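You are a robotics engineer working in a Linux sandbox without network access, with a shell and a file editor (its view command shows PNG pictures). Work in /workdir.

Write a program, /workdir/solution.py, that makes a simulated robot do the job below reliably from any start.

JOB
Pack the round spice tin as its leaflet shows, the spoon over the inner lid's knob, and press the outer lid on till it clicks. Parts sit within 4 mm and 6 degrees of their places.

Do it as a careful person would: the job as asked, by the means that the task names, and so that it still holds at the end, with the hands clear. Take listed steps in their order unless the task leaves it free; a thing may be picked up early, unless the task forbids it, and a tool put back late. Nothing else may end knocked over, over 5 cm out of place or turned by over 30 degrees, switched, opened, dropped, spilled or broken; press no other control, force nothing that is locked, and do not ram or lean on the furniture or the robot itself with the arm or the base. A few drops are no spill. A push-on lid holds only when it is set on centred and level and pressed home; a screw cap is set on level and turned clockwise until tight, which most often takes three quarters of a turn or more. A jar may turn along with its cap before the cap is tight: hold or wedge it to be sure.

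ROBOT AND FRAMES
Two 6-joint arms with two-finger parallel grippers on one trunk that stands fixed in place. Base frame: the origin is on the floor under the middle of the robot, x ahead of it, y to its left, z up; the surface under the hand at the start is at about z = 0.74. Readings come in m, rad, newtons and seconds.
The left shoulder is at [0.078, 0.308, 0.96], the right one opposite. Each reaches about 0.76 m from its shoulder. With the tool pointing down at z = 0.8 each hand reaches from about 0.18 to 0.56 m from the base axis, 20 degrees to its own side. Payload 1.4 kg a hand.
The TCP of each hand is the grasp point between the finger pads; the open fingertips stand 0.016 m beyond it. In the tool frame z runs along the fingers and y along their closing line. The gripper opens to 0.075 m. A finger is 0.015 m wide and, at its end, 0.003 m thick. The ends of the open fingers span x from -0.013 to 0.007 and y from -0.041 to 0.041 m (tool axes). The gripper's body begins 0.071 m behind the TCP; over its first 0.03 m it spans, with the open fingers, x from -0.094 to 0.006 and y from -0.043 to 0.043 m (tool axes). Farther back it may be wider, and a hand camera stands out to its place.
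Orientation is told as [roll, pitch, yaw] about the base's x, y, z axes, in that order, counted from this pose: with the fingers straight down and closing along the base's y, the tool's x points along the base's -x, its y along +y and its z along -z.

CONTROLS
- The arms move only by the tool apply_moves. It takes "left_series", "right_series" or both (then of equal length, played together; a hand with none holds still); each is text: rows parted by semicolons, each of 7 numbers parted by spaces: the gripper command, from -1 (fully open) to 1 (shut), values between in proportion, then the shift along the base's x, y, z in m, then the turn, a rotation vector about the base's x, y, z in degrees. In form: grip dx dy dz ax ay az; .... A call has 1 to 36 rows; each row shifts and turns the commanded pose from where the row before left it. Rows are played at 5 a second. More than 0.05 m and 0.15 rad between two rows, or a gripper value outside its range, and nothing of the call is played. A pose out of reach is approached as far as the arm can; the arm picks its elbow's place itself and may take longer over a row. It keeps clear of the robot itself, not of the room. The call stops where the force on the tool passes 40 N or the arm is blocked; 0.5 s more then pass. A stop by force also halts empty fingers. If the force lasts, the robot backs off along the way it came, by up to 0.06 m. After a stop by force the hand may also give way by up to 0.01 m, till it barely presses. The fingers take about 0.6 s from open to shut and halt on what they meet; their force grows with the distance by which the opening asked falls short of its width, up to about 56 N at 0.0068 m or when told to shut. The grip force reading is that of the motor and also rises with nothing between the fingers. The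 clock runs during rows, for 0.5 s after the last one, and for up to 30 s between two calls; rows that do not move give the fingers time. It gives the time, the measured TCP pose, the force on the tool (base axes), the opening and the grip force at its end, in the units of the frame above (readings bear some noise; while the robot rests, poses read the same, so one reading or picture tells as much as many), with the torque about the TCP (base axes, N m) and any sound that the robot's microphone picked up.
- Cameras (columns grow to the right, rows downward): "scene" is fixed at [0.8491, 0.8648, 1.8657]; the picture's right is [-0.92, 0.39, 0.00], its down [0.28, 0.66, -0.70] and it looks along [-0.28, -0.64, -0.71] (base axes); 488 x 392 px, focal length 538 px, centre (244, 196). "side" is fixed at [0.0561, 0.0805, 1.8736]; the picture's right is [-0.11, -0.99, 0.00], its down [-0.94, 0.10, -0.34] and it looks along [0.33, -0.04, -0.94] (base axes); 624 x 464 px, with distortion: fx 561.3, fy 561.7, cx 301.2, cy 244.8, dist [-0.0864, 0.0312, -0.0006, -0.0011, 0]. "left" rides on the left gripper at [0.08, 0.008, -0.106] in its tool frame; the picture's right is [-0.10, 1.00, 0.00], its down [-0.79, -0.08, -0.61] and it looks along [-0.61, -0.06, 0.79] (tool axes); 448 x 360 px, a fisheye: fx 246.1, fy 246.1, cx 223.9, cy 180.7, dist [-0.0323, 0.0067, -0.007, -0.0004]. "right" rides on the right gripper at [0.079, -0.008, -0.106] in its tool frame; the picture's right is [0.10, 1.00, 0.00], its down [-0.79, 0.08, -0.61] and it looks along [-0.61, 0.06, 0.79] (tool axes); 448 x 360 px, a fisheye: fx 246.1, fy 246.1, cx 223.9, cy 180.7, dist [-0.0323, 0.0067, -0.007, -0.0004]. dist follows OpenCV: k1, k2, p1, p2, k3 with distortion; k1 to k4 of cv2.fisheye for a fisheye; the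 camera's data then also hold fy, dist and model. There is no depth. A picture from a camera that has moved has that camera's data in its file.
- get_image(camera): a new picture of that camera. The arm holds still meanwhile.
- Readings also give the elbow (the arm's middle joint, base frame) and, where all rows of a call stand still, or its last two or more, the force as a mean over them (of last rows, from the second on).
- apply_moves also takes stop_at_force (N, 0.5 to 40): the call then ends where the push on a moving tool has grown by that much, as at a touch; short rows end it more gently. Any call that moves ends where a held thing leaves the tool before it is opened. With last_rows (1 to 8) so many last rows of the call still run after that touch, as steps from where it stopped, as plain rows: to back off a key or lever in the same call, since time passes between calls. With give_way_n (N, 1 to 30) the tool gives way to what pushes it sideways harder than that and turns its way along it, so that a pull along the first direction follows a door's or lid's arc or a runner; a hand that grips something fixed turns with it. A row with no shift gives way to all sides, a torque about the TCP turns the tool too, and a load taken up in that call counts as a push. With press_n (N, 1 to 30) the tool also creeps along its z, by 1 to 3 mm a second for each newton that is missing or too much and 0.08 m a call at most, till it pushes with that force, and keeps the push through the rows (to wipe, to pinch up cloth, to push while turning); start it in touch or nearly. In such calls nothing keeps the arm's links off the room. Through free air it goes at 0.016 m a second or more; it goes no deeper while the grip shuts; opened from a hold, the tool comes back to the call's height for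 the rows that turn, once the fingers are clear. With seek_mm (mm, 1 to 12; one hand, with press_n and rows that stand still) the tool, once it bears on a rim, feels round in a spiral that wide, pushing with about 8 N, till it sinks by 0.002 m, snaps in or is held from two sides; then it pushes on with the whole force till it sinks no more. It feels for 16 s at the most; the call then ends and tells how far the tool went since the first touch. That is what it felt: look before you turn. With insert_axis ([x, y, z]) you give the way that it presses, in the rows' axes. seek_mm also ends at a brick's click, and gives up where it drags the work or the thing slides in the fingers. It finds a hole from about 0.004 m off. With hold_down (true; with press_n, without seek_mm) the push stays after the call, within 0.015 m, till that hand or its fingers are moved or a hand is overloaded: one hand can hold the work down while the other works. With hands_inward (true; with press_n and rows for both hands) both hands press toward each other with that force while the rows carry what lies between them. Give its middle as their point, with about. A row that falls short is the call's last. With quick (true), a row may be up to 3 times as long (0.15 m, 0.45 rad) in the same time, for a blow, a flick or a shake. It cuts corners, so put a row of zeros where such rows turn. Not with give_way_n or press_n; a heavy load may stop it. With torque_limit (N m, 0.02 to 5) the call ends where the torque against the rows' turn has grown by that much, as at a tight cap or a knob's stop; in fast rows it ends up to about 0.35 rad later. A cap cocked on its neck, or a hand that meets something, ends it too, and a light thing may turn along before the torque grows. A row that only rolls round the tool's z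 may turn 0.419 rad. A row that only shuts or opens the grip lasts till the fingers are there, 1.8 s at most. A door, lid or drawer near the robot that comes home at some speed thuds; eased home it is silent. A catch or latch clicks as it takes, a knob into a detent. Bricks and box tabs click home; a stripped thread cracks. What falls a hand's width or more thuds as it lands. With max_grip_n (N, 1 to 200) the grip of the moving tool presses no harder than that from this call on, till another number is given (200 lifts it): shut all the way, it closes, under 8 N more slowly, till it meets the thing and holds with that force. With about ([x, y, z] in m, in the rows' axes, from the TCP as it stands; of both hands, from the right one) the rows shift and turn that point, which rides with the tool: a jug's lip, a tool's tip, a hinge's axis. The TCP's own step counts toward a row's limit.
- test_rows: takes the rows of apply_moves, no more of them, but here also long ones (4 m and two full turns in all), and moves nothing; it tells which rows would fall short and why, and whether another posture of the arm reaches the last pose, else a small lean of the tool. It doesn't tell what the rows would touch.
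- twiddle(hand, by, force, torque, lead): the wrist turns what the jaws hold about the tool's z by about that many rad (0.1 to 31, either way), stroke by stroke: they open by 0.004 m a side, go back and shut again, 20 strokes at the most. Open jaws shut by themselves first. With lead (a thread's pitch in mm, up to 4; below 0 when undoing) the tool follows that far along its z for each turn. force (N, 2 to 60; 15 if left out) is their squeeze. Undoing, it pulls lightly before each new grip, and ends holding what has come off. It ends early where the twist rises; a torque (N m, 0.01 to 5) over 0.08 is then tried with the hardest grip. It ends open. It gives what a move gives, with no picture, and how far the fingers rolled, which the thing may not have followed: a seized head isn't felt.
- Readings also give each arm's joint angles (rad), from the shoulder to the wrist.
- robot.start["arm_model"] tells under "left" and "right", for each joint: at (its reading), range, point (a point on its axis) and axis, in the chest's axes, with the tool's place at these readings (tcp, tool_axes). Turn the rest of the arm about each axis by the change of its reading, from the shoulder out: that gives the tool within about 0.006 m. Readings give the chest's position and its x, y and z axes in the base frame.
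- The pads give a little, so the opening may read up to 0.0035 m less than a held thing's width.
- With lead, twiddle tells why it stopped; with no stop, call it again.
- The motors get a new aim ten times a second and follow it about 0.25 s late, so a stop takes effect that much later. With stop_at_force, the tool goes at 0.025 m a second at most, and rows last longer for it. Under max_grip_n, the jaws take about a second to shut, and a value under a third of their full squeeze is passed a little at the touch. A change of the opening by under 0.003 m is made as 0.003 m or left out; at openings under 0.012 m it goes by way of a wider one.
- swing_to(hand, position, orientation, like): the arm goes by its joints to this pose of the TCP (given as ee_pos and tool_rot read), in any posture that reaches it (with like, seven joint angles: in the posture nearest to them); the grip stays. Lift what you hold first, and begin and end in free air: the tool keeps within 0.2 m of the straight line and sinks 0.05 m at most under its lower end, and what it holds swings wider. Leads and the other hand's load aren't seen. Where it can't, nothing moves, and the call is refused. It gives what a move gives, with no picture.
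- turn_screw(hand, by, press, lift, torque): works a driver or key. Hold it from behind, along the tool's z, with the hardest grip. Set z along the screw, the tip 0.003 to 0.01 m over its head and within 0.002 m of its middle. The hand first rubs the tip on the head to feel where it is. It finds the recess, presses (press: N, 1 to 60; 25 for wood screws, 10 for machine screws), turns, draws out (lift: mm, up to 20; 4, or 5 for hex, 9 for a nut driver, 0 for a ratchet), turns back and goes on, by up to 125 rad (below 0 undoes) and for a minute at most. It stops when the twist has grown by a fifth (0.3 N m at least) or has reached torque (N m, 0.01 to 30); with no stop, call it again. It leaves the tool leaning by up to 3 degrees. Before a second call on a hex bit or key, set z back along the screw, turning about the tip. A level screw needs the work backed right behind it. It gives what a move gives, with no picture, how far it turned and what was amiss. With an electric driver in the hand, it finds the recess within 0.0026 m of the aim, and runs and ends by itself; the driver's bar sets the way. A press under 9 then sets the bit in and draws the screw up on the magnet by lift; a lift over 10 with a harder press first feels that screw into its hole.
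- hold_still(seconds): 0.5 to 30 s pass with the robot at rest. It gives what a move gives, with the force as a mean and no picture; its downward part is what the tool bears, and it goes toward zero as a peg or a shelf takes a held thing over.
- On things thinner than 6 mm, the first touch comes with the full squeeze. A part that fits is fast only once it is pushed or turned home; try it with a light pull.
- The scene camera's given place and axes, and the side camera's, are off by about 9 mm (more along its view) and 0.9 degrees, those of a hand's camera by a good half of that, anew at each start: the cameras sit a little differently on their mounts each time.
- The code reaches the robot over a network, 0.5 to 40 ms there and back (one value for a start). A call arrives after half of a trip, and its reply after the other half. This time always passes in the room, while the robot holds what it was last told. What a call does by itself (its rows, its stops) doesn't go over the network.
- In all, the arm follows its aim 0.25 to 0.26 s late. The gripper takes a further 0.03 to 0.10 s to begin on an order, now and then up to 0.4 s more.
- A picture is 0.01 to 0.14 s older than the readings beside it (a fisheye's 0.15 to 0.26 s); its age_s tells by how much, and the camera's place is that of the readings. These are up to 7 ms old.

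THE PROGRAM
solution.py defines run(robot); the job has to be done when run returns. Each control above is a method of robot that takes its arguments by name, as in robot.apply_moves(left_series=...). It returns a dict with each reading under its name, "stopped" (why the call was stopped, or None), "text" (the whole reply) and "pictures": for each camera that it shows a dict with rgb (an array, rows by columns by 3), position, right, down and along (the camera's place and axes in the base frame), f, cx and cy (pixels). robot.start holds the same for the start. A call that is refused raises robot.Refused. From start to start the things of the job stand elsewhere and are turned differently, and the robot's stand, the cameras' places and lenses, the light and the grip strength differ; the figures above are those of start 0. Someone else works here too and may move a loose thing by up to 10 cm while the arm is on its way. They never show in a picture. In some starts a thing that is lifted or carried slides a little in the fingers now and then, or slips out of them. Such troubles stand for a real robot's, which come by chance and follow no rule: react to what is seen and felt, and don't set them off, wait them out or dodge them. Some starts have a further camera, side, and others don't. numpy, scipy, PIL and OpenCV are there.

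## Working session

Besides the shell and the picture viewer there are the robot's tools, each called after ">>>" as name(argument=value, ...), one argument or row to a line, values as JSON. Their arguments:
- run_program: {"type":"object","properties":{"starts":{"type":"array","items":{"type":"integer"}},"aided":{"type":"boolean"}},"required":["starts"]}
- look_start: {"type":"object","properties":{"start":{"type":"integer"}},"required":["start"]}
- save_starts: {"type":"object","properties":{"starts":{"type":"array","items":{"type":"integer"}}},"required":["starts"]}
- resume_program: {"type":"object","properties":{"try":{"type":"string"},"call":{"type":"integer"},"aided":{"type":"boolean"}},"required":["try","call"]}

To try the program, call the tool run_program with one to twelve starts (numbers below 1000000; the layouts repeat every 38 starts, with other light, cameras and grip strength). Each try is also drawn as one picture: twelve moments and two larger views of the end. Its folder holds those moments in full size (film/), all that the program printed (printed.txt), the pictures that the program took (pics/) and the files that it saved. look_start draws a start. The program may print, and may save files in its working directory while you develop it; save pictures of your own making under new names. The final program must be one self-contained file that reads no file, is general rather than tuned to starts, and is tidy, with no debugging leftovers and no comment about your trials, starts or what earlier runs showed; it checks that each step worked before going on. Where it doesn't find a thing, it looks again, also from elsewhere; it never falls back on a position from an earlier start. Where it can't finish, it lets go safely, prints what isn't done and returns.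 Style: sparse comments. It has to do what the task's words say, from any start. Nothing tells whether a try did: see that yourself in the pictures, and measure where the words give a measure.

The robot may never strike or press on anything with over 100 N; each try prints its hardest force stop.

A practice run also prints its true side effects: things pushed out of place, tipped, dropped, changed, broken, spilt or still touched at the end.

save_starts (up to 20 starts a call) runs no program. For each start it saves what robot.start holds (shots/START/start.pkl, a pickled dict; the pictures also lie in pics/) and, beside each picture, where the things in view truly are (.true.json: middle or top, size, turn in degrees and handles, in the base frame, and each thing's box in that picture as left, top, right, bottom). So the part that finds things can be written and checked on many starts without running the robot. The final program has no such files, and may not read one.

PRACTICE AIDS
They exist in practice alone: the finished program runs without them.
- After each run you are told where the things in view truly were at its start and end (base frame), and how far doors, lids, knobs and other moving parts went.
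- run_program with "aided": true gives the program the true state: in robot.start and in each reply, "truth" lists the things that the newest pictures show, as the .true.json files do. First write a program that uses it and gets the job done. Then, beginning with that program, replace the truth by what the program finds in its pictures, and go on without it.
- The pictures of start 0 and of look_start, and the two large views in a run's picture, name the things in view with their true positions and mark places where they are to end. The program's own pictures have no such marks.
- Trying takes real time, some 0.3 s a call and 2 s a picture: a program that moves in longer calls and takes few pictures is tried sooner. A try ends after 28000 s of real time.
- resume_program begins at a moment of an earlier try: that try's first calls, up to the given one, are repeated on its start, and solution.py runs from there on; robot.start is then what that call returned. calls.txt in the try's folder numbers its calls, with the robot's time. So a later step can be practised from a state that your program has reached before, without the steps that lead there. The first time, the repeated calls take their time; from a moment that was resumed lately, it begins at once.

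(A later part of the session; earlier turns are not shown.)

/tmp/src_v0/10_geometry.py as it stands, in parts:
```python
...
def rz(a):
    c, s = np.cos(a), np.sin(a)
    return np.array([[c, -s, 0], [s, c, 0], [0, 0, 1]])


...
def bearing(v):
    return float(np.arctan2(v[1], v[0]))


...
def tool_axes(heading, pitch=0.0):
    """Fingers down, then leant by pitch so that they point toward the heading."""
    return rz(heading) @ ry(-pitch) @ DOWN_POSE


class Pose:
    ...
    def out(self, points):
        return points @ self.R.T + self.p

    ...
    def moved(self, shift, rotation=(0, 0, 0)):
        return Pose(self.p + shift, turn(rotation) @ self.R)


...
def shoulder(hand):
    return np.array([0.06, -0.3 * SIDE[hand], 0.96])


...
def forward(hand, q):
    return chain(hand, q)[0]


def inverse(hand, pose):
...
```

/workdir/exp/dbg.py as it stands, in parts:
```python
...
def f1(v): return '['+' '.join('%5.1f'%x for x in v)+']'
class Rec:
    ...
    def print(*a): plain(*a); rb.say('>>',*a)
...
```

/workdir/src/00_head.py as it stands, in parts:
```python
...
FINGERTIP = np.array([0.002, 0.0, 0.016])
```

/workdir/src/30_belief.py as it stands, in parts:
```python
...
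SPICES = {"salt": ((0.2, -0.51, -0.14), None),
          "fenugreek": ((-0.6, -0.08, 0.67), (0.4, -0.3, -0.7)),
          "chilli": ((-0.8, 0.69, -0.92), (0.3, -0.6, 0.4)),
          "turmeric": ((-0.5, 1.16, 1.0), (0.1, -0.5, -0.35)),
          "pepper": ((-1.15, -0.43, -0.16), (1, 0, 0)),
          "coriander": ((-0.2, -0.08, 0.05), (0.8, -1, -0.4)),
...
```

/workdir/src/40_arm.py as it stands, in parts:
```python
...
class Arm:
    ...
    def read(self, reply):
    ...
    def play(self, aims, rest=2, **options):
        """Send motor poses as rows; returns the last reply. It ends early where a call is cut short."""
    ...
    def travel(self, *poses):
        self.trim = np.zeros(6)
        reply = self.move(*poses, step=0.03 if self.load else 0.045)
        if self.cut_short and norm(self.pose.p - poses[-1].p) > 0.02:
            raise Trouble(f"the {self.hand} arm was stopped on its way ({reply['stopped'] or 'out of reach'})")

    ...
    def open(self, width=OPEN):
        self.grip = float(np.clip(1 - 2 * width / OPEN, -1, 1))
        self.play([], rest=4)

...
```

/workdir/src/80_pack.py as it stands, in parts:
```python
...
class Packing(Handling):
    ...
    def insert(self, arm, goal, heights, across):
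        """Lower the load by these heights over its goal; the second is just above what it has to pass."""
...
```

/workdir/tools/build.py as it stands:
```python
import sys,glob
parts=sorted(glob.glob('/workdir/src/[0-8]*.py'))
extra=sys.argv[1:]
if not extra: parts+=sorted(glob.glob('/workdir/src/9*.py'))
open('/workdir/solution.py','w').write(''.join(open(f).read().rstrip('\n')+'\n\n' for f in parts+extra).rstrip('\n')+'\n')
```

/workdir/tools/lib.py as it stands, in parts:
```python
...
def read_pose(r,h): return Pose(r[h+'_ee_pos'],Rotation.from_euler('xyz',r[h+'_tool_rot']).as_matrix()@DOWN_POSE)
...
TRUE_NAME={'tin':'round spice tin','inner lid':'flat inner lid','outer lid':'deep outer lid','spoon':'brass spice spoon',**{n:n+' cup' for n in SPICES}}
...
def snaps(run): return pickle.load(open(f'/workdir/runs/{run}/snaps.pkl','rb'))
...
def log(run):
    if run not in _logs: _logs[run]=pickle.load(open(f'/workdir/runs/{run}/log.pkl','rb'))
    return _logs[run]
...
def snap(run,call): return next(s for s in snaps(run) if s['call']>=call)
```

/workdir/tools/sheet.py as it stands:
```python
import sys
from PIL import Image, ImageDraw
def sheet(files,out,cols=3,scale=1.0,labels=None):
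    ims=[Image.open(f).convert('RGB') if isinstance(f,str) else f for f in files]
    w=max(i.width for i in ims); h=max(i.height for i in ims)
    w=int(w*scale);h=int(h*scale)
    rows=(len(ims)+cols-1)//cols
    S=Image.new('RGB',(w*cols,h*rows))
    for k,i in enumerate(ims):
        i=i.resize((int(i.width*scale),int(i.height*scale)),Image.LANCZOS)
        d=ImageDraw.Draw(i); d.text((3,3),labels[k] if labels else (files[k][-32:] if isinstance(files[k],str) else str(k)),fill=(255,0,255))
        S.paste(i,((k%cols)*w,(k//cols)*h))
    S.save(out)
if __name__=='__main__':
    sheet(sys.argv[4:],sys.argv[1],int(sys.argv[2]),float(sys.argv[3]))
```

```bash
cd /workdir && export OMP_NUM_THREADS=1 OPENBLAS_NUM_THREADS=1; awk '($1>=76 && $1<=130) || ($1>=287 && $1<=365)' runs/011_start0/trace.txt | sed 's/  */ /g;s/ r / /' | cut -c1-125; python3 - <<'E'
import sys; sys.path.insert(0,'/workdir/tools')
from lib import *
for c in (249,290,300,327,365):
    sn=snap('011_start0',c); T=sn['truth']; t=np.array(T[TRUE_NAME['tin']]['centre']); print(c,{n[:3]:tuple(int(round(x)) for x in (np.array(T[TRUE_NAME[n]]['centre'])-t)[:2]*1000) for n in list(SPICES)[:5]})
E
```

```text
 76 take<fetch fenug est[-156.0 74.7 0.5] m1.00/0.95 err[ -0.0 0.7 0.5] t0 F[ -1.4 -1.9 -0.5] w74.9 0.3s 
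 78 take<fetch fenug est[-156.0 74.7 0.5] m0.90/0.68 err[ -0.0 0.7 0.5] t0 F[ 0.8 -0.5 -0.4] w74.9 0.1s 
 84 take<fetch fenug est[-162.1 70.6 58.8] m0.82/0.99 tilt1.5 err[ -0.1 0.6 1.8] t2 F[ 0.4 -0.2 -1.4] w54.7 0.2s 
 86 insert fenug est[ 15.0 -54.3 69.2] m0.85/0.86 tilt1.0 err[ 0.0 0.7 0.2] t1 F[ -0.3 0.1 0.0] w54.7 0.2s 
 91 align<insert fenug est[ 13.6 -56.4 59.7] m0.91/0.83 tilt0.6 err[ -0.4 1.6 -0.3] t1 F[ 0.5 0.9 -1.0] w54.7 0.2s 
 94 align<insert fenug est[ 15.1 -54.9 63.0] m0.89/0.82 tilt0.2 err[ -0.9 1.1 -1.0] t1 F[ -1.6 -0.1 -1.2] w54.7 0.2s 
 98 insert fenug est[ 17.4 -55.5 67.8] m0.91/0.81 tilt0.1 err[ -0.6 1.5 -1.2] t0 F[ -0.2 -0.3 -1.6] w54.7 0.1s 
101 align<insert fenug est[ 14.0 -56.7 63.2] m0.88/0.81 tilt0.5 err[ -1.0 1.3 -0.8] t1 F[ -1.3 -0.6 0.1] w54.7 0.2s 
105 insert fenug est[ 18.1 -55.0 67.5] m0.88/0.88 tilt0.3 err[ -0.9 2.0 -1.5] t0 F[ 0.1 -0.5 -0.6] w54.7 0.2s 
109 align<insert fenug est[ 15.5 -56.0 63.9] m0.91/0.82 tilt0.3 err[ -0.5 2.0 -1.1] t1 F[ -3.0 -0.7 -1.6] w54.7 0.2s 
113 insert fenug est[ 19.8 -54.4 69.7] m0.85/0.84 tilt0.5 err[ -0.2 1.6 -1.3] t0 F[ 0.2 0.0 -0.1] w54.7 0.2s 
117 align<insert fenug est[ 15.5 -55.9 61.2] m0.85/0.80 tilt0.3 err[ -0.5 2.1 -0.8] t1 F[ -1.8 0.4 -1.0] w54.7 0.1s 
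122 align<insert fenug est[ 15.8 -55.6 52.0] m0.88/0.84 tilt0.3 err[ -0.2 2.4 -1.0] t0 F[ 0.2 -0.6 -1.3] w54.7 0.2s 
124 insert fenug est[ 17.3 -55.0 35.7] m0.71/0.79 tilt0.9 err[ -0.7 2.0 -1.3] t0 F[ -0.5 0.2 0.4] w54.7 0.1s 
126 insert fenug est[ 15.6 -55.5 9.2] m0.76/0.81 tilt0.3 err[ -0.4 1.5 -0.8] t1 F[ -1.9 -0.5 -0.4] w54.7 0.1s 
130 release fenug est[ 13.3 -57.8 4.3] m0.62/0.80 err[ 1.3 -0.8 0.3] t0 F[ -0.4 1.0 -0.6] w60.8 0.1s 
130 PLAN chilli left cost 5.4 pitch 15 turned 10 yaw -60 x 0.000 spot [ 0.33 -0.02 0.74]
287 align<insert peppe est[-12.6 58.5 60.4] m0.69/0.76 tilt0.3 err[ -0.6 -0.5 2.4] t1 F[ 0.3 0.2 -0.8] w53.6 0.2s 
292 align<insert peppe est[-11.7 56.4 64.9] m0.72/0.78 tilt0.2 err[ -0.7 -0.6 1.9] t1 F[ -1.5 -0.4 -0.7] w53.6 0.4s ?salt:0.4
296 insert peppe est[-11.6 56.5 62.3] m0.72/0.76 tilt0.2 err[ -0.6 -0.5 2.3] t1 F[ 0.9 0.7 0.1] w53.6 0.4s ?salt:0.41
301 align<insert peppe est[-13.6 57.2 66.2] m0.72/0.80 tilt0.3 err[ -0.6 -0.8 2.2] t0 F[ 2.6 0.5 -0.5] w53.6 0.4s ?salt:0.44
305 insert peppe est[-12.6 58.4 59.6] m0.72/0.79 tilt0.7 err[ -0.6 -0.6 2.6] t0 F[ 0.6 0.3 -1.3] w53.6 0.2s 
310 align<insert peppe est[-12.5 58.3 66.0] m0.72/0.83 tilt0.5 err[ -0.5 -0.7 2.0] t0 F[ 0.0 0.0 -0.2] w53.6 0.4s ?salt:0.44
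312 align<insert peppe est[-15.5 56.6 64.3] m0.72/0.82 tilt0.1 err[ -0.5 -0.4 2.3] t0 F[ 2.0 1.5 -0.5] w53.6 0.4s ?salt:0.38
316 insert peppe est[-13.9 57.1 59.4] m0.69/0.78 tilt0.4 err[ -0.9 -0.9 2.4] t0 F[ 2.6 0.9 -1.8] w53.6 0.2s 
321 align<insert peppe est[-12.0 58.1 68.1] m0.72/0.77 tilt0.6 err[ -0.0 -0.9 2.1] t1 F[ -0.2 -0.8 -1.2] w53.6 0.2s 
323 align<insert peppe est[-13.1 57.3 66.5] m0.72/0.77 tilt0.4 err[ -0.1 -0.7 2.5] t0 F[ 1.8 0.9 -0.5] w53.6 0.4s ?salt:0.44
327 insert peppe est[-11.1 57.3 63.5] m0.72/0.74 tilt0.9 err[ -0.1 -0.7 2.5] t1 F[ 0.8 1.6 -0.1] w53.6 0.2s 
327 >> pepper: it does not go in
329 set_down<recover peppe est[-188.3 89.2 56.7] m0.75/1.00 tilt1.0 err[ -1.3 -1.8 1.7] t1 F[ 0.6 0.9 0.0] w53.6 0.1s 
334 release<set_down<recov peppe est[-186.6 92.2 0.2] m0.98/1.00 err[ -0.6 -0.8 0.2] t0 F[ 0.8 -0.6 -1.3] w71.4 0.1s 
334 PLAN pepper right cost 3.6 pitch 15 turned 61 yaw 92 x 0.000 spot None
337 take<fetch peppe est[-186.7 92.5 0.1] m0.96/0.96 err[ -0.7 -0.5 0.1] t0 F[ -0.8 -1.1 -0.5] w74.5 0.2s 
339 take<fetch peppe est[-186.7 92.6 0.1] m0.96/0.82 err[ -0.7 -0.4 0.1] t0 F[ 0.5 -0.3 0.0] w74.5 0.2s 
344 take<fetch peppe est[-192.3 84.9 55.4] m0.77/0.96 tilt2.5 err[ -1.3 -1.1 0.4] t2 F[ 0.2 0.1 -1.6] w53.6 0.2s 
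346 insert peppe est[-13.9 56.6 70.0] m0.85/0.93 tilt0.9 err[ 0.1 0.6 0.0] t0 F[ -1.8 -0.8 -0.4] w53.6 0.2s 
348 align<insert peppe est[-15.0 57.1 63.2] m0.85/0.80 tilt0.3 err[ -0.0 0.1 0.2] t1 F[ -1.9 -1.5 -1.7] w53.6 0.2s 
354 align<insert peppe est[-12.9 57.1 45.3] m0.70/0.81 tilt0.1 err[ -0.9 0.1 0.3] t1 F[ 0.7 1.4 0.5] w53.6 0.2s 
356 insert peppe est[-11.3 56.6 35.4] m0.82/0.83 tilt0.4 err[ -0.3 0.6 -0.6] t1 F[ 0.4 0.7 -0.3] w53.6 0.2s 
358 insert peppe est[-11.9 55.5 17.5] m0.82/0.67 tilt0.7 err[ 0.1 0.5 -0.5] t1 F[ -0.3 0.9 0.0] w53.6 0.2s 
365 release peppe est[-17.0 53.1 4.0] m0.94/0.91 err[ 0.0 0.1 0.0] t0 F[ 0.4 0.3 -0.6] w59.7 0.3s 
365 PLAN coriander left cost 6.0 pitch 8 turned -3 yaw -44 x 0.000 spot [0.33 0.04 0.74]
249 {'sal': (0, 0), 'fen': (12, -57), 'chi': (-41, -39), 'tur': (-57, 15), 'pep': (-199, 383)}
290 {'sal': (0, 0), 'fen': (12, -57), 'chi': (-41, -39), 'tur': (-57, 15), 'pep': (-11, 57)}
300 {'sal': (0, 0), 'fen': (12, -57), 'chi': (-41, -39), 'tur': (-57, 15), 'pep': (-13, 58)}
327 {'sal': (0, 0), 'fen': (12, -57), 'chi': (-41, -39), 'tur': (-57, 15), 'pep': (-11, 58)}
365 {'sal': (0, 0), 'fen': (12, -57), 'chi': (-41, -39), 'tur': (-57, 15), 'pep': (-17, 53)}
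```

```bash
cd /workdir && export OMP_NUM_THREADS=1 OPENBLAS_NUM_THREADS=1; cat > tools/t_fric.py <<'E'
from lib import *
def moves(run,h='right'):
    L=log(run); aim=read_pose(L[0][2],h); q0=inverse(h,aim); c0=q0; out=[]
    for i,(n,k,r) in enumerate(L):
        if n!='apply_moves' or h+'_series' not in k: continue
        rows=np.array([[float(x) for x in s.split()] for s in k[h+'_series'].split(';')]); path=[]
        for row in rows: aim=aim.moved(row[1:4],np.radians(row[4:])); path.append(inverse(h,aim))
        rd=read_pose(r,h); q=inverse(h,rd); c=path[-1]; cut=bool(r['stopped']) or 'out of reach' in r['text']
        if cut: aim=rd; c=q
        elif q is not None and q0 is not None and all(p is not None for p in path) and c0 is not None: out.append(dict(i=i,q=q,q0=q0,c=c,c0=c0,path=np.array(path),n=int((np.abs(rows[:,1:]).sum(1)>0).sum()),F=np.array(r[h+'_wrist_force']),w=r[h+'_grip_width'],g=rows[0,0],p=rd.p,aim=aim.p))
        q0,c0=q,c
    return out
if __name__=='__main__':
    M=moves('011_start0')
    for m in M:
        if 286<=m['i']<=306: print(m['i'],m['n'],'dcmd',(m['c']-m['c0'])*1000,'dq',(m['q']-m['q0'])*1000,'e',(m['c']-m['q'])*1000,'z %.1f aimz %.1f'%(m['p'][2]*1000,m['aim'][2]*1000),m['F'])
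    for run in ('011_start0','011_start5','011_start9'):
        M=[m for m in moves(run) if m['n'] and abs(m['F'][2])<3]; print(run,len(M))
        for j in range(6):
            dq=np.array([(m['q']-m['q0'])[j] for m in M])*1000; e=np.array([(m['c']-m['q'])[j] for m in M])*1000; short=np.array([m['n']<=3 for m in M]); s='J%d'%(j+1)
            for a,b in ((-999,-40),(-40,-12),(-12,-4),(-4,-1.5),(-1.5,1.5),(1.5,4),(4,12),(12,40),(40,999)):
                k=(dq>=a)&(dq<b)&short; s+=' |%5.1f~%3.1f %2d'%(np.median(e[k]),e[k].std(),k.sum()) if k.sum()>2 else ' |%12s'%''
            print(s)
E
python3 - <<'E'
import re
s=open('/workdir/tools/lib.py').read()
open('/workdir/tools/lib.py','w').write(s)
E
python3 tools/t_fric.py | sed 's/\.[0-9]*\([] ]\)/\1/g;s/  */ /g' | head -16;  python3 tools/t_fric.py | tail -21
```

```text
286 1 dcmd [ -0 -4 5 -10 -3 -1] dq [ -1 -1 2 -14 -7 -3 ] e [ -5 7 -0 -10 -11 -8] z 848 aimz 845 [ 0 0 -0]
288 1 dcmd [-4 -8 11 -1 -1 -2] dq [-4 1 -1 2 -1 -6 ] e [ -5 -2 12 -14 -10 -4] z 848 aimz 846 [ 0 -0 0]
289 1 dcmd [ 1 -8 12 -4 0 1] dq [ 0 -1 19 -6 1 2] e [ -3 -9 6 -12 -11 -5] z 844 aimz 847 [1 0 0 ]
290 1 dcmd [ 2 3 -33 28 0 2 ] dq [ 0 0 -15 15 -0 -1] e [ -1 -5 -12 -0 -10 -1] z 847 aimz 854 [-0 0 -1 ]
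291 1 dcmd [ 2 5 -24 17 0 2] dq [ 2 2 -24 14 0 1] e [ -2 -2 -12 2 -10 -0] z 853 aimz 858 [-1 -0 -0]
293 2 dcmd [ 0 2 50 -57 0 3] dq [ 0 -0 20 -27 0 -0] e [ -1 0 17 -27 -10 2] z 848 aimz 844 [ 0 1 -0]
294 2 dcmd [ 0 -15 -45 60 0 -0] dq [ 0 -2 -6 21 -2 -0] e [ -1 -12 -21 12 -8 3] z 850 aimz 862 [ 0 0 -2 ]
295 1 dcmd [ 0 8 25 -35 0 -0] dq [-1 1 -1 -9 0 -0] e [ -0 -6 5 -13 -9 3] z 850 aimz 852 [0 0 0]
297 1 dcmd [ 1 -8 14 -4 0 2] dq [ 0 -0 15 -5 -0 -0] e [ -0 -14 5 -12 -8 5] z 846 aimz 852 [ 1 0 -0]
298 1 dcmd [ 3 -10 1 -3 4 8] dq [ 0 -1 1 -1 0 7] e [ 2 -23 5 -15 -4 6] z 847 aimz 857 [-0 0 -1]
299 1 dcmd [ 3 -9 0 -2 4 1 ] dq [ 0 0 -4 3 0 0] e [ 4 -32 10 -21 -0 7] z 848 aimz 861 [ 1 0 -1]
300 1 dcmd [ 3 -9 2 -4 3 1] dq [ 3 -15 2 -4 -0 1] e [ 4 -25 10 -21 3 6] z 855 aimz 865 [ 2 0 -0]
302 2 dcmd [ -1 11 38 -50 -1 -1] dq [ 1 2 27 -45 1 0] e [ 1 -15 21 -26 1 4] z 848 aimz 850 [ 0 0 -0]
303 2 dcmd [ 0 -10 -30 40 0 -0] dq [-0 -2 1 18 0 1] e [ 2 -23 -10 -4 0 3] z 848 aimz 862 [-0 0 -1]
304 1 dcmd [ 0 9 24 -34 0 -0] dq [ 0 0 -0 -10 -2 -1] e [ 2 -15 15 -28 3 5] z 848 aimz 852 [ 0 0 -1]
306 1 dcmd [ -1 -0 -15 26 2 1] dq [-0 -1 2 0 1 2] e [ 1 -14 -2 -2 4 4] z 848 aimz 855 [ 0 0 -0]
011_start0 403
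J1 |             |             | -5.0~2.4 10 | -3.0~2.9 37 | -1.4~2.7 233 |  1.1~3.2 29 |  4.4~2.4  9 |             |            
J2 |             |-23.2~3.4  6 |-23.5~8.5 12 |-12.0~11.7 44 | -2.9~11.4 139 |  6.8~10.5 38 | 13.1~4.2 37 | 13.3~4.5 31 | 15.0~5.5 11
J3 |-18.5~2.9  6 |-12.0~9.5 27 |-13.6~10.6 26 | -3.5~10.8 24 | -2.5~12.1 59 |  1.0~10.8 28 |  5.0~8.0 49 |  6.5~10.1 77 |  6.6~11.3 22
J4 |-13.4~7.7 41 |-14.1~6.7 79 |-13.1~6.8 39 | -5.9~7.0 20 | -1.8~9.4 67 | -3.9~10.5 20 |  6.8~6.2 16 |  4.0~7.3 27 | 10.6~4.4  9
J5 |             |             | -9.0~2.8  9 | -3.2~6.7 28 | -3.6~6.0 250 |  4.6~6.4 22 |  6.4~2.5  7 |             |            
J6 |             |             | -5.0~2.5  9 | -4.7~5.0 32 | -0.3~4.7 238 |  2.3~6.5 29 |  6.4~3.6 10 |             |            
011_start5 179
J1 |             |             | -3.9~2.2  9 | -1.9~2.8 12 | -1.0~2.5 75 |  1.9~3.7 15 |             |             |            
J2 |             |             |-21.8~2.1  3 | -8.2~11.0  6 | -3.7~10.8 39 |  2.0~3.2  6 |  8.1~6.6 17 |  8.6~4.7 32 |  8.7~4.0  9
J3 |             | -7.6~9.2  4 | -7.5~7.3  7 | -4.4~10.5  6 |  4.9~6.5 19 |  9.6~8.6 10 | 14.2~5.2 15 | 13.6~7.4 44 |  8.5~5.5  9
J4 |-18.2~8.5 26 |-15.7~6.0 40 |-15.8~5.0 12 |-14.8~6.3  7 | -8.2~8.8 16 | -6.1~3.3  3 |  2.2~5.3  6 |  3.1~4.0  4 |            
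J5 |             |             |-10.9~2.9  4 | -8.1~8.2 16 | -1.2~9.1 77 |  4.5~12.4  8 | 10.8~3.2  7 |             |            
J6 |             |             | -6.7~3.0  3 | -3.1~3.1 12 |  0.7~4.0 83 |  2.1~4.4 10 |  4.0~1.7  5 |             |            
011_start9 145
J1 |             |             |             | -2.1~4.3  8 | -1.3~2.8 78 |  2.3~3.6 10 |             |             |            
J2 |             |-31.0~5.0  4 |-22.2~10.6 12 |-21.1~6.6 12 |-11.0~12.3 40 |-14.6~12.9  7 | 13.4~16.2 11 | 13.4~4.0 13 |            
J3 |             | -8.8~11.0  6 |-12.9~11.8  9 |-10.8~8.3 13 | -4.2~11.6 15 |             |  9.3~6.9 15 |  6.8~8.9 30 | 10.5~12.4  9
J4 |-14.0~5.7 17 |-10.9~6.9 26 |-11.2~5.9 14 | -0.1~3.4  4 | -4.7~8.7 13 |  1.6~9.1  8 | 11.0~8.0 11 |  5.8~6.3  7 |            
J5 |             |             | -7.3~1.3  3 | -6.2~9.1  7 | -1.2~8.9 83 |  2.6~8.4  5 |             |             |            
J6 |             |             | -6.4~3.1  5 | -5.1~2.1  6 | -1.1~4.7 79 |  0.7~3.6  7 |             |             |            
```

```bash
cd /workdir && export OMP_NUM_THREADS=1 OPENBLAS_NUM_THREADS=1; cat tools/t_joint.py | cut -c1-220; cat > tools/t_fric2.py <<'E'
from t_fric import *
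np.set_printoptions(precision=0,suppress=True,linewidth=200)
M=moves('011_start5'); SN=snaps('011_start5')
for m in M:
    if 62<=m['i']<=90 or 143<=m['i']<=166:
        if m['n']: print('%3d %2d'%(m['i'],m['n']),' | '.join('%5.0f %4.0f'%(a,b) for a,b in zip((m['q']-m['q0'])*1000,(m['c']-m['q'])*1000)),' z %.0f w %.0f'%(m['p'][2]*1000,m['w']*1000),'q',m['q'][1:4]*1000)
E
python3 tools/t_fric2.py
```

```text
from lib import *
np.set_printoptions(precision=1,suppress=True,linewidth=220,floatmode='fixed',formatter={'float':lambda v:'%6.1f'%v})
def series(run,h='right'):
    L=pickle.load(open(f'/workdir/runs/{run}/log.pkl','rb')); aim=read_pose(L[0][2],h); out=[]
    for i,(n,k,r) in enumerate(L):
        if h+'_series' not in k: continue
        rows=np.array([[float(v) for v in row.split()] for row in k[h+'_series'].split(';')]); a0=aim
        for row in rows: aim=aim.moved(row[1:4],np.radians(row[4:]))
        P=read_pose(r,h)
        if r['stopped'] or 'out of reach' in r['text']: aim=P
        out.append((i,a0,aim,P,r,len(rows)))
    return out
if __name__=='__main__':
    S=series(sys.argv[1]); a,b=int(sys.argv[2]),int(sys.argv[3]); last=None
    for i,a0,aim,P,r,n in S:
        q0,qc,q=inverse('right',a0),inverse('right',aim),inverse('right',P)
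        if a<=i<=b and last is not None and q0 is not None and qc is not None and q is not None:
            print('%3d %2d dcmd'%(i,n),(qc-q0)*1000,'dq',(q-last)*1000,'err',(qc-q)*1000)
        last=q
 63  7   274   -1 |   578   15 | -1033   -8 |   442    9 |     5    9 |    21   -8  z 850 w 75 q [1011.  840.  940.]
 65  4     1   -0 |    43   12 |    73   12 |  -105  -12 |     9    8 |    -7   -9  z 810 w 75 q [1053.  914.  836.]
 67  1    -0   -0 |     6   10 |     6   20 |   -12  -17 |    -0    9 |    -0   -9  z 806 w 75 q [1059.  920.  824.]
 68  2    -0   -1 |     5   17 |    57    5 |   -65   -8 |    -1    9 |     1  -10  z 790 w 75 q [1064.  977.  759.]
 70  6    -2    2 |   -33  -17 |  -139  -28 |   208   17 |    -2    8 |    -3   -4  z 835 w 53 q [1041.  832.  972.]
 72 18  -370   -3 |  -467  -10 |   781    1 |    28   -5 |   322    8 |  1608    6  z 843 w 53 q [ 574. 1612. 1000.]
 74  1    -4   -4 |    -2  -20 |     2    1 |    -1   -6 |    10   12 |     5    4  z 844 w 53 q [ 573. 1614.  999.]
 75  1    -0   -5 |    -4  -22 |    -1    7 |    -4  -14 |     3   10 |     0    4  z 845 w 53 q [ 568. 1613.  996.]
 77  2    -2   -4 |     0   -7 |    22    9 |   -39  -16 |    -1   13 |    -1    3  z 840 w 53 q [ 569. 1635.  957.]
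 78  1     0   -4 |     0   -6 |    18    9 |   -18  -17 |    -0   12 |     0    3  z 836 w 53 q [ 569. 1653.  939.]
 80  2    -0   -3 |    22    9 |    43    8 |   -80  -17 |     1   13 |     0    3  z 818 w 53 q [ 591. 1696.  859.]
 82  2     2   -3 |    46   14 |    24   -4 |   -56   -3 |    -1   20 |     2    1  z 795 w 53 q [ 637. 1720.  802.]
 84  1    -0   -1 |    18   21 |    -2   -2 |   -12   -7 |     4   21 |     0   -1  z 789 w 53 q [ 655. 1718.  790.]
 85  1     1   -2 |     0   23 |    -0    5 |     0  -16 |     2   19 |     1   -2  z 789 w 53 q [ 655. 1718.  790.]
 86  1     1   -2 |     0   24 |    -0   12 |     0  -25 |    -0   19 |     1   -1  z 789 w 53 q [ 656. 1718.  791.]
 87  1     0   -1 |    -1   27 |     4   15 |    -5  -29 |     0   19 |    -0   -0  z 788 w 53 q [ 655. 1722.  786.]
 88  1    -1    0 |    -2   29 |     4   19 |    -4  -32 |     0   19 |    -2    3  z 788 w 53 q [ 653. 1726.  781.]
 90  5     1   -1 |   -79  -14 |   -59  -20 |   168   20 |    12    9 |     1    2  z 832 w 59 q [ 574. 1666.  953.]
144  8   748   -2 |    43    3 |  -100    3 |   135    9 |   -17   -6 |   144    2  z 848 w 75 q [ 491. 1751.  900.]
146  4    -1   -2 |    65   13 |    66    6 |  -108  -10 |    -2   -9 |     1    7  z 811 w 75 q [ 556. 1817.  793.]
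148  2     1   -3 |    42   13 |    14    6 |   -58  -11 |    -2   -7 |     3    5  z 794 w 75 q [ 598. 1831.  734.]
150  6    -4   -1 |  -101  -19 |   -94  -12 |   221   15 |     1   -3 |    -2    1  z 851 w 54 q [ 499. 1736.  955.]
152 15  -710   -2 |     9    9 |   -46    3 |    27  -10 |     6   -9 |   947    8  z 859 w 54 q [ 508. 1690.  981.]
154  1   -12   -3 |    -2    1 |    25    0 |   -39   -8 |   -29  -14 |    -2   -1  z 854 w 54 q [ 506. 1715.  943.]
156  2    -4   -2 |    17    6 |     4   16 |   -30  -19 |    -5  -12 |    -3   -2  z 847 w 54 q [ 523. 1719.  913.]
157  1     0   -1 |    -1    4 |    23   15 |   -18  -20 |     1  -12 |    -0   -1  z 843 w 54 q [ 522. 1741.  895.]
159  2     1   -3 |    36    8 |    32   18 |   -71  -21 |    -1  -14 |    -1   -2  z 823 w 54 q [ 558. 1773.  824.]
161  2     0   -2 |    34    6 |    31   16 |   -65  -19 |    -0  -12 |     0   -1  z 804 w 54 q [ 592. 1804.  759.]
163  1     0   -1 |    12   13 |    12   11 |   -25  -15 |    -2  -11 |     0   -1  z 797 w 54 q [ 604. 1816.  734.]
165  5    -3    2 |   -84  -17 |   -70  -10 |   181   12 |    -1  -10 |    -2    0  z 843 w 60 q [ 521. 1746.  911.]
```

```bash
cd /workdir && cat > exp/e5.py <<'E'
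def main(J,rb):
    arm=J.right; rng=np.random.default_rng(0)
    for p,hd,pt in (([.44,-.12,.95],1.2,15),([.52,-.15,.93],-.4,25)):
        P=Pose(p,tool_axes(hd,np.radians(pt))); arm.travel(P); base=arm.aim
        for step,rest in ((.012,2),(.003,2),(.001,2),(.003,6)):
            arm.play([base.moved([0,0,.03]),base]); z=0; E=[]
            for dz in (.008,.010,.005,.012,.007,.010,.004,.012):
                n=int(dz/step)+1; arm.play([base.moved([0,0,-z-dz*k/n]) for k in range(1,n+1)],rest); z+=dz
                E.append(np.r_[inverse('right',arm.aim)-arm.q,(arm.aim.p-arm.reading.p)])
            E=np.array(E)*1000; print('step',step,rest,'J2',f1(E[:,1]),'J3',f1(E[:,2]),'J4',f1(E[:,3]),'sd xyz',f1(E[1:,6:].std(0)))
            arm.play([base.moved([0,0,-.03]),base])
E
python3 tools/build.py exp/dbg.py exp/e5.py
```

```text
(no output)
```

>>> run_program(
  starts=[0,5],
  aided=true,
)

```text
start 0: the program ran to its end; ended at 156 s after 82 calls; force stops 0; side effects: none; picture: runs/012_start0/film.png
truly, at the start (base frame, m): round spice tin middle [0.487, -0.097, 0.768], turned -86.0 degrees; salt cup middle [0.284, 0.165, 0.761], turned 14.0 degrees; turmeric cup middle [0.335, 0.073, 0.761], turned 174.0 degrees; chilli cup middle [0.558, 0.303, 0.761], turned -73.0 degrees; fenugreek cup middle [0.562, 0.074, 0.761], turned -179.0 degrees; cumin cup middle [0.441, 0.095, 0.761], turned -47.0 degrees; coriander cup middle [0.501, 0.198, 0.761], turned -58.0 degrees; pepper cup middle [0.287, 0.284, 0.761], turned 109.0 degrees; flat inner lid middle [0.35, -0.342, 0.751], turned -161.0 degrees; brass spice spoon middle [0.336, -0.131, 0.747], turned 57.0 degrees; deep outer lid middle [0.619, -0.369, 0.765], turned 43.0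 degrees; upright skewer middle [0.575, 0.565, 0.82], turned -90.0 degrees; three-armed handle middle [0.637, 0.44, 0.756], turned -90.0 degrees; upright skewer middle [0.645, 0.565, 0.82], turned -90.0 degrees; skewer peg board middle [0.645, 0.565, 0.751], turned -90.0 degrees
truly, at the end (base frame, m): round spice tin middle [0.487, -0.097, 0.768], turned -86.0 degrees; salt cup middle [0.284, 0.165, 0.761], turned 14.0 degrees; turmeric cup middle [0.335, 0.073, 0.761], turned 174.0 degrees; chilli cup middle [0.558, 0.303, 0.761], turned -73.0 degrees; fenugreek cup middle [0.562, 0.074, 0.761], turned -179.0 degrees; cumin cup middle [0.441, 0.095, 0.761], turned -47.0 degrees; coriander cup middle [0.501, 0.198, 0.761], turned -58.0 degrees; pepper cup middle [0.287, 0.284, 0.761], turned 109.0 degrees; flat inner lid middle [0.35, -0.342, 0.751], turned -161.0 degrees; brass spice spoon middle [0.336, -0.131, 0.747], turned 57.0 degrees; deep outer lid middle [0.619, -0.369, 0.765], turned 43.0 degrees; spice tin leaflet middle [0.795, 0.019, 0.873], turned -80.0 degrees; upright skewer middle [0.575, 0.565, 0.82], turned -90.0 degrees; three-armed handle middle [0.637, 0.44, 0.756], turned -90.0 degrees; upright skewer middle [0.645, 0.565, 0.82], turned -90.0 degrees; skewer peg board middle [0.645, 0.565, 0.751], turned -90.0 degrees
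step 0.012 2 J2 [  3.4   4.4   5.5   9.7  11.9  16.2  15.2  12.5] J3 [ 19.2  22.2  19.9  10.7   7.8   0.2   5.5  15.6] J4 [-19.6 -17.8 -19.4 -14.5 -13.6 -10.5 -11.0 -19.5] sd xyz [  0.8   0.4   0.8]
step 0.003 2 J2 [-14.3 -12.5 -10.1  -7.7  -2.7   3.0   4.9  14.2] J3 [ 12.5  10.2   6.8   9.8   8.2   1.9   7.3   9.3] J4 [-14.8 -13.4 -12.4 -15.7 -12.9  -7.4 -12.6 -14.0] sd xyz [  0.6   0.4   3.4]
step 0.001 2 J2 [-11.0 -10.2  -9.4  -6.4  -1.7   3.4   5.0  15.9] J3 [  2.3   4.2   1.3  10.1   8.7  12.1  12.3   7.1] J4 [ -9.3 -10.6  -9.9 -16.1 -14.6 -16.0 -15.0 -15.8] sd xyz [  0.7   0.6   4.0]
step 0.003 6 J2 [ -6.3  -3.9  -4.0  -0.6   2.9   8.6  11.6  15.6] J3 [  3.7   9.4  14.1   5.7  10.0   7.9   6.2   7.9] J4 [-12.1 -15.3 -17.9 -12.9 -13.5 -14.3 -12.6 -14.4] sd xyz [  0.5   0.6   2.6]
step 0.012 2 J2 [  8.7  10.2  10.6  14.3  18.3  15.3  17.0  16.0] J3 [ 12.3   5.3   6.3  10.0   3.6   6.7   4.4   3.2] J4 [-14.6 -10.2 -10.9 -15.5 -10.1 -11.0  -8.6  -6.3] sd xyz [  0.5   0.3   1.2]
step 0.003 2 J2 [-12.0 -11.0 -10.6  -5.3  -1.7   4.9   7.9  18.1] J3 [  5.5   5.5  11.8  10.3  10.4   6.7   7.8   8.5] J4 [ -6.5 -12.8 -14.8 -15.1 -11.9 -10.5 -14.8 -15.4] sd xyz [  0.8   0.2   4.4]
step 0.001 2 J2 [-12.1 -12.0  -9.7  -6.2  -0.9   5.7  10.2  16.8] J3 [ 12.3  12.9  14.2  14.2   6.9  12.3   9.4  12.9] J4 [-14.3 -15.2 -18.8 -16.8 -11.5 -17.2 -16.1 -17.5] sd xyz [  0.7   0.3   4.4]
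step 0.003 6 J2 [-13.3 -11.3  -7.9  -3.5   0.7   6.8  10.3  19.2] J3 [ 21.3  15.5   7.1  13.8  13.9  11.2   8.5   3.0] J4 [-22.2 -19.9 -14.7 -17.9 -19.5 -17.4 -15.3  -9.0] sd xyz [  0.8   0.2   4.0]
ERR inn 280.7 out 302.3 spo 176.3 sal 331.4 fen 226.0 chi 461.2 tur 194.3 pep 372.4 cor 245.2 cum 218.4 spoonyaw -3.0 z 0 0 0
calls 83 pics 0 t 156 cpu 0

start 5: the program ran to its end; ended at 158 s after 82 calls; force stops 0; side effects: none; picture: runs/012_start5/film.png
truly, at the start (base frame, m): round spice tin middle [0.443, -0.2, 0.768], turned -96.0 degrees; salt cup middle [0.42, 0.086, 0.761], turned -4.0 degrees; turmeric cup middle [0.241, -0.027, 0.761], turned 56.0 degrees; chilli cup middle [0.516, 0.169, 0.761], turned -2.0 degrees; fenugreek cup middle [0.529, -0.032, 0.761], turned 107.0 degrees; cumin cup middle [0.381, 0.187, 0.761], turned -119.0 degrees; coriander cup middle [0.365, -0.01, 0.761], turned -70.0 degrees; pepper cup middle [0.288, 0.092, 0.761], turned 67.0 degrees; flat inner lid middle [0.351, -0.42, 0.751], turned -94.0 degrees; brass spice spoon middle [0.266, -0.249, 0.747], turned -130.0 degrees; deep outer lid middle [0.583, -0.471, 0.765], turned -22.0 degrees
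truly, at the end (base frame, m): round spice tin middle [0.443, -0.2, 0.768], turned -96.0 degrees; salt cup middle [0.42, 0.086, 0.761], turned -4.0 degrees; turmeric cup middle [0.241, -0.027, 0.761], turned 56.0 degrees; chilli cup middle [0.516, 0.169, 0.761], turned -2.0 degrees; fenugreek cup middle [0.529, -0.032, 0.761], turned 107.0 degrees; cumin cup middle [0.381, 0.187, 0.761], turned -119.0 degrees; coriander cup middle [0.365, -0.01, 0.761], turned -70.0 degrees; pepper cup middle [0.288, 0.092, 0.761], turned 67.0 degrees; flat inner lid middle [0.351, -0.42, 0.751], turned -94.0 degrees; brass spice spoon middle [0.266, -0.249, 0.747], turned -130.0 degrees; deep outer lid middle [0.583, -0.471, 0.765], turned -22.0 degrees; spice tin leaflet middle [0.714, -0.054, 0.873], turned -89.0 degrees
step 0.012 2 J2 [  9.3  12.6  13.1  11.3  12.9  10.7  11.8   9.3] J3 [  3.7   6.1   8.1  12.8  14.4  10.3   9.8  15.0] J4 [ -9.4 -12.1 -14.6 -14.6 -19.0 -12.6 -13.1 -14.6] sd xyz [  0.7   0.6   0.7]
step 0.003 2 J2 [-13.9 -12.3 -10.5  -6.3  -3.1   4.5   8.2  13.4] J3 [ 15.0  14.0  13.7  11.1   6.0   9.4   2.0   9.2] J4 [-15.8 -15.1 -15.1 -13.1 -10.6 -11.0  -7.4 -12.9] sd xyz [  0.5   0.3   3.0]
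step 0.001 2 J2 [-14.5 -13.0 -11.4  -7.0  -3.6   1.7   5.0  15.2] J3 [ 12.9   7.3   7.6   6.3  11.1  18.4  11.1   5.1] J4 [-15.2  -9.0 -13.1 -11.1 -13.7 -20.8 -16.2 -13.8] sd xyz [  0.5   0.4   3.9]
step 0.003 6 J2 [-10.8  -8.6  -8.3  -4.4  -0.7   7.5  10.0  10.3] J3 [ 12.3  15.5  20.5  20.7  11.4  10.7  11.1  11.8] J4 [-17.5 -16.7 -20.4 -22.5 -16.9 -15.2 -14.7 -13.1] sd xyz [  0.5   0.4   2.4]
step 0.012 2 J2 [  2.2   4.3   4.3   9.4   9.1   7.0  10.8  15.0] J3 [ 33.9  22.7  24.0  20.6  20.2  20.5  18.6  13.3] J4 [-27.4 -22.2 -23.8 -21.6 -20.8 -20.8 -21.3 -19.9] sd xyz [  0.3   0.4   0.8]
step 0.003 2 J2 [-11.5 -11.6  -8.2  -2.5   1.0   8.3  12.9  14.5] J3 [ 11.3  16.6  15.8  13.4  11.9  11.2   6.3   9.7] J4 [-15.5 -18.6 -16.7 -17.4 -19.2 -16.7 -13.7 -14.4] sd xyz [  0.6   0.3   3.5]
step 0.001 2 J2 [-17.7 -17.8 -13.8  -8.0  -4.4   2.9   6.2  14.5] J3 [ 16.6  17.2  15.7  18.1  19.2  18.2  14.6  14.6] J4 [-20.1 -21.0 -21.5 -20.1 -20.0 -21.6 -19.1 -19.5] sd xyz [  1.0   0.2   4.7]
step 0.003 6 J2 [-17.2 -14.5 -13.3  -7.1  -2.5   3.8   7.9  17.6] J3 [ 24.0  18.9  21.1  18.1  18.4  11.5   8.8  10.7] J4 [-20.4 -21.4 -24.1 -21.5 -19.0 -17.1 -15.0 -19.1] sd xyz [  0.5   0.3   3.9]
ERR inn 238.5 out 305.0 spo 161.0 sal 286.9 fen 225.6 chi 431.5 tur 225.1 pep 272.6 cor 176.0 cum 405.2 spoonyaw 170.0 z 0 0 0
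calls 83 pics 0 t 158 cpu 0
```

```bash
cd /workdir && export OMP_NUM_THREADS=1 OPENBLAS_NUM_THREADS=1; cat > tools/t_fric3.py <<'E'
from t_fric import *
np.set_printoptions(precision=1,suppress=True,linewidth=200)
MM=[moves(r) for r in ('011_start0','011_start2','011_start5','011_start9','012_start0','012_start5')]
def ev(gb,gf,B0,F0,show=False):
    R=[];RL=[]
    for M in MM:
        b,f=np.array(B0)/1000,np.array(F0)/1000
        for m in M:
            if not m['n']: continue
            e=m['c']-m['q']; dq=m['q']-m['q0']; P=np.vstack([m['c0'],m['path']])
            # play operator along the commanded path
            q=m['q0'].copy()
            for c in P: q=np.clip(q,c-b-f,c-b+f)
            A,Bp=forward('right',q),forward('right',m['q']); d=(Bp.out(FINGERTIP)-A.out(FINGERTIP))@rz(bearing(A.p-shoulder('right')))*1000
            (R if m['n']<=4 else RL).append(np.r_[d,(m['q']-q)*1000])
            s=np.sign(m['c']-b-q); edge=np.abs(m['c']-b-q)>f-1e-6; edge|=np.abs(e-b)>f; s=np.where(np.abs(e-b)>f,np.sign(e-b),s)
            inn=np.clip(e-b-s*f,-.012,.012)*edge; b=b+gb*inn; f=f+gf*s*inn
        if show: print('b',b*1000,'f',f*1000)
    r=lambda R:1.48*np.median(np.abs(np.array(R)),0)
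    print(gb,gf,'short',r(R),'p90',np.percentile(np.abs(np.array(R))[:,:3],90,0),'long',r(RL)[:3],np.percentile(np.abs(np.array(RL))[:,:3],90,0))
B0=[0,-4,-1,-3,0,0];F0=[3.5,15,11,11,9,5.5]
for gb,gf in ((0,0),(.2,.03),(.4,.03),(.4,.1),(.6,.05),(.8,.05)): ev(gb,gf,B0,F0,(gb,gf)==(.4,.03))
E
python3 tools/t_fric3.py
```

```text
0 0 short [1.6 0.6 2.3 1.2 3.8 7.7 6.8 1.2 1.4] p90 [2.9 1.4 5. ] long [1.9 0.9 2.5] [3.4 2.3 4.5]
0.2 0.03 short [1.4 0.5 1.9 1.1 3.  6.5 6.  1.  1.3] p90 [2.7 1.  4.4] long [1.6 1.1 2.3] [4.5 2.8 4.7]
b [  2.1   7.8   2.3 -15.6   0.3   3.2] f [ 4.2 21.6 11.6 15.3  9.6  7.6]
b [5.4 6.4 3.6 0.7 0.2 9.1] f [ 5.  14.7 12.7 17.4 13.   7.6]
b [ -1.9   7.1   4.1 -16.6   5.2  -1.5] f [ 3.9 21.2 12.3 18.4 12.   5.7]
b [-2.3  0.2  3.1 -7.3  0.7 -2.9] f [ 5.1 20.1 12.  12.5  9.9  6.6]
b [ 1.1  2.5  0.1 -4.2 -0.4  0.6] f [ 3.4 15.4 10.1 10.9  8.9  5.4]
b [  0.1  -1.9   7.8 -10.9   0.4  -0.7] f [ 3.8 15.7  8.6 10.1  9.3  5.3]
0.4 0.03 short [1.3 0.5 1.7 1.1 2.9 6.2 5.8 1.  1.2] p90 [3.  1.  3.9] long [1.9 1.  2.3] [4.3 2.5 5.1]
0.4 0.1 short [1.4 0.5 1.7 1.  2.8 6.1 5.7 1.  1.2] p90 [3.1 1.  4.2] long [1.9 1.  2.4] [5.  2.7 5.4]
0.6 0.05 short [1.2 0.5 1.6 1.  2.7 5.9 5.5 1.  1.2] p90 [2.9 0.9 3.7] long [2.  1.  2.5] [4.4 2.7 5.4]
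0.8 0.05 short [1.3 0.5 1.6 1.  2.7 5.6 5.1 0.9 1.2] p90 [3.  0.9 3.5] long [2.1 1.1 2.6] [4.8 3.1 5.8]
```

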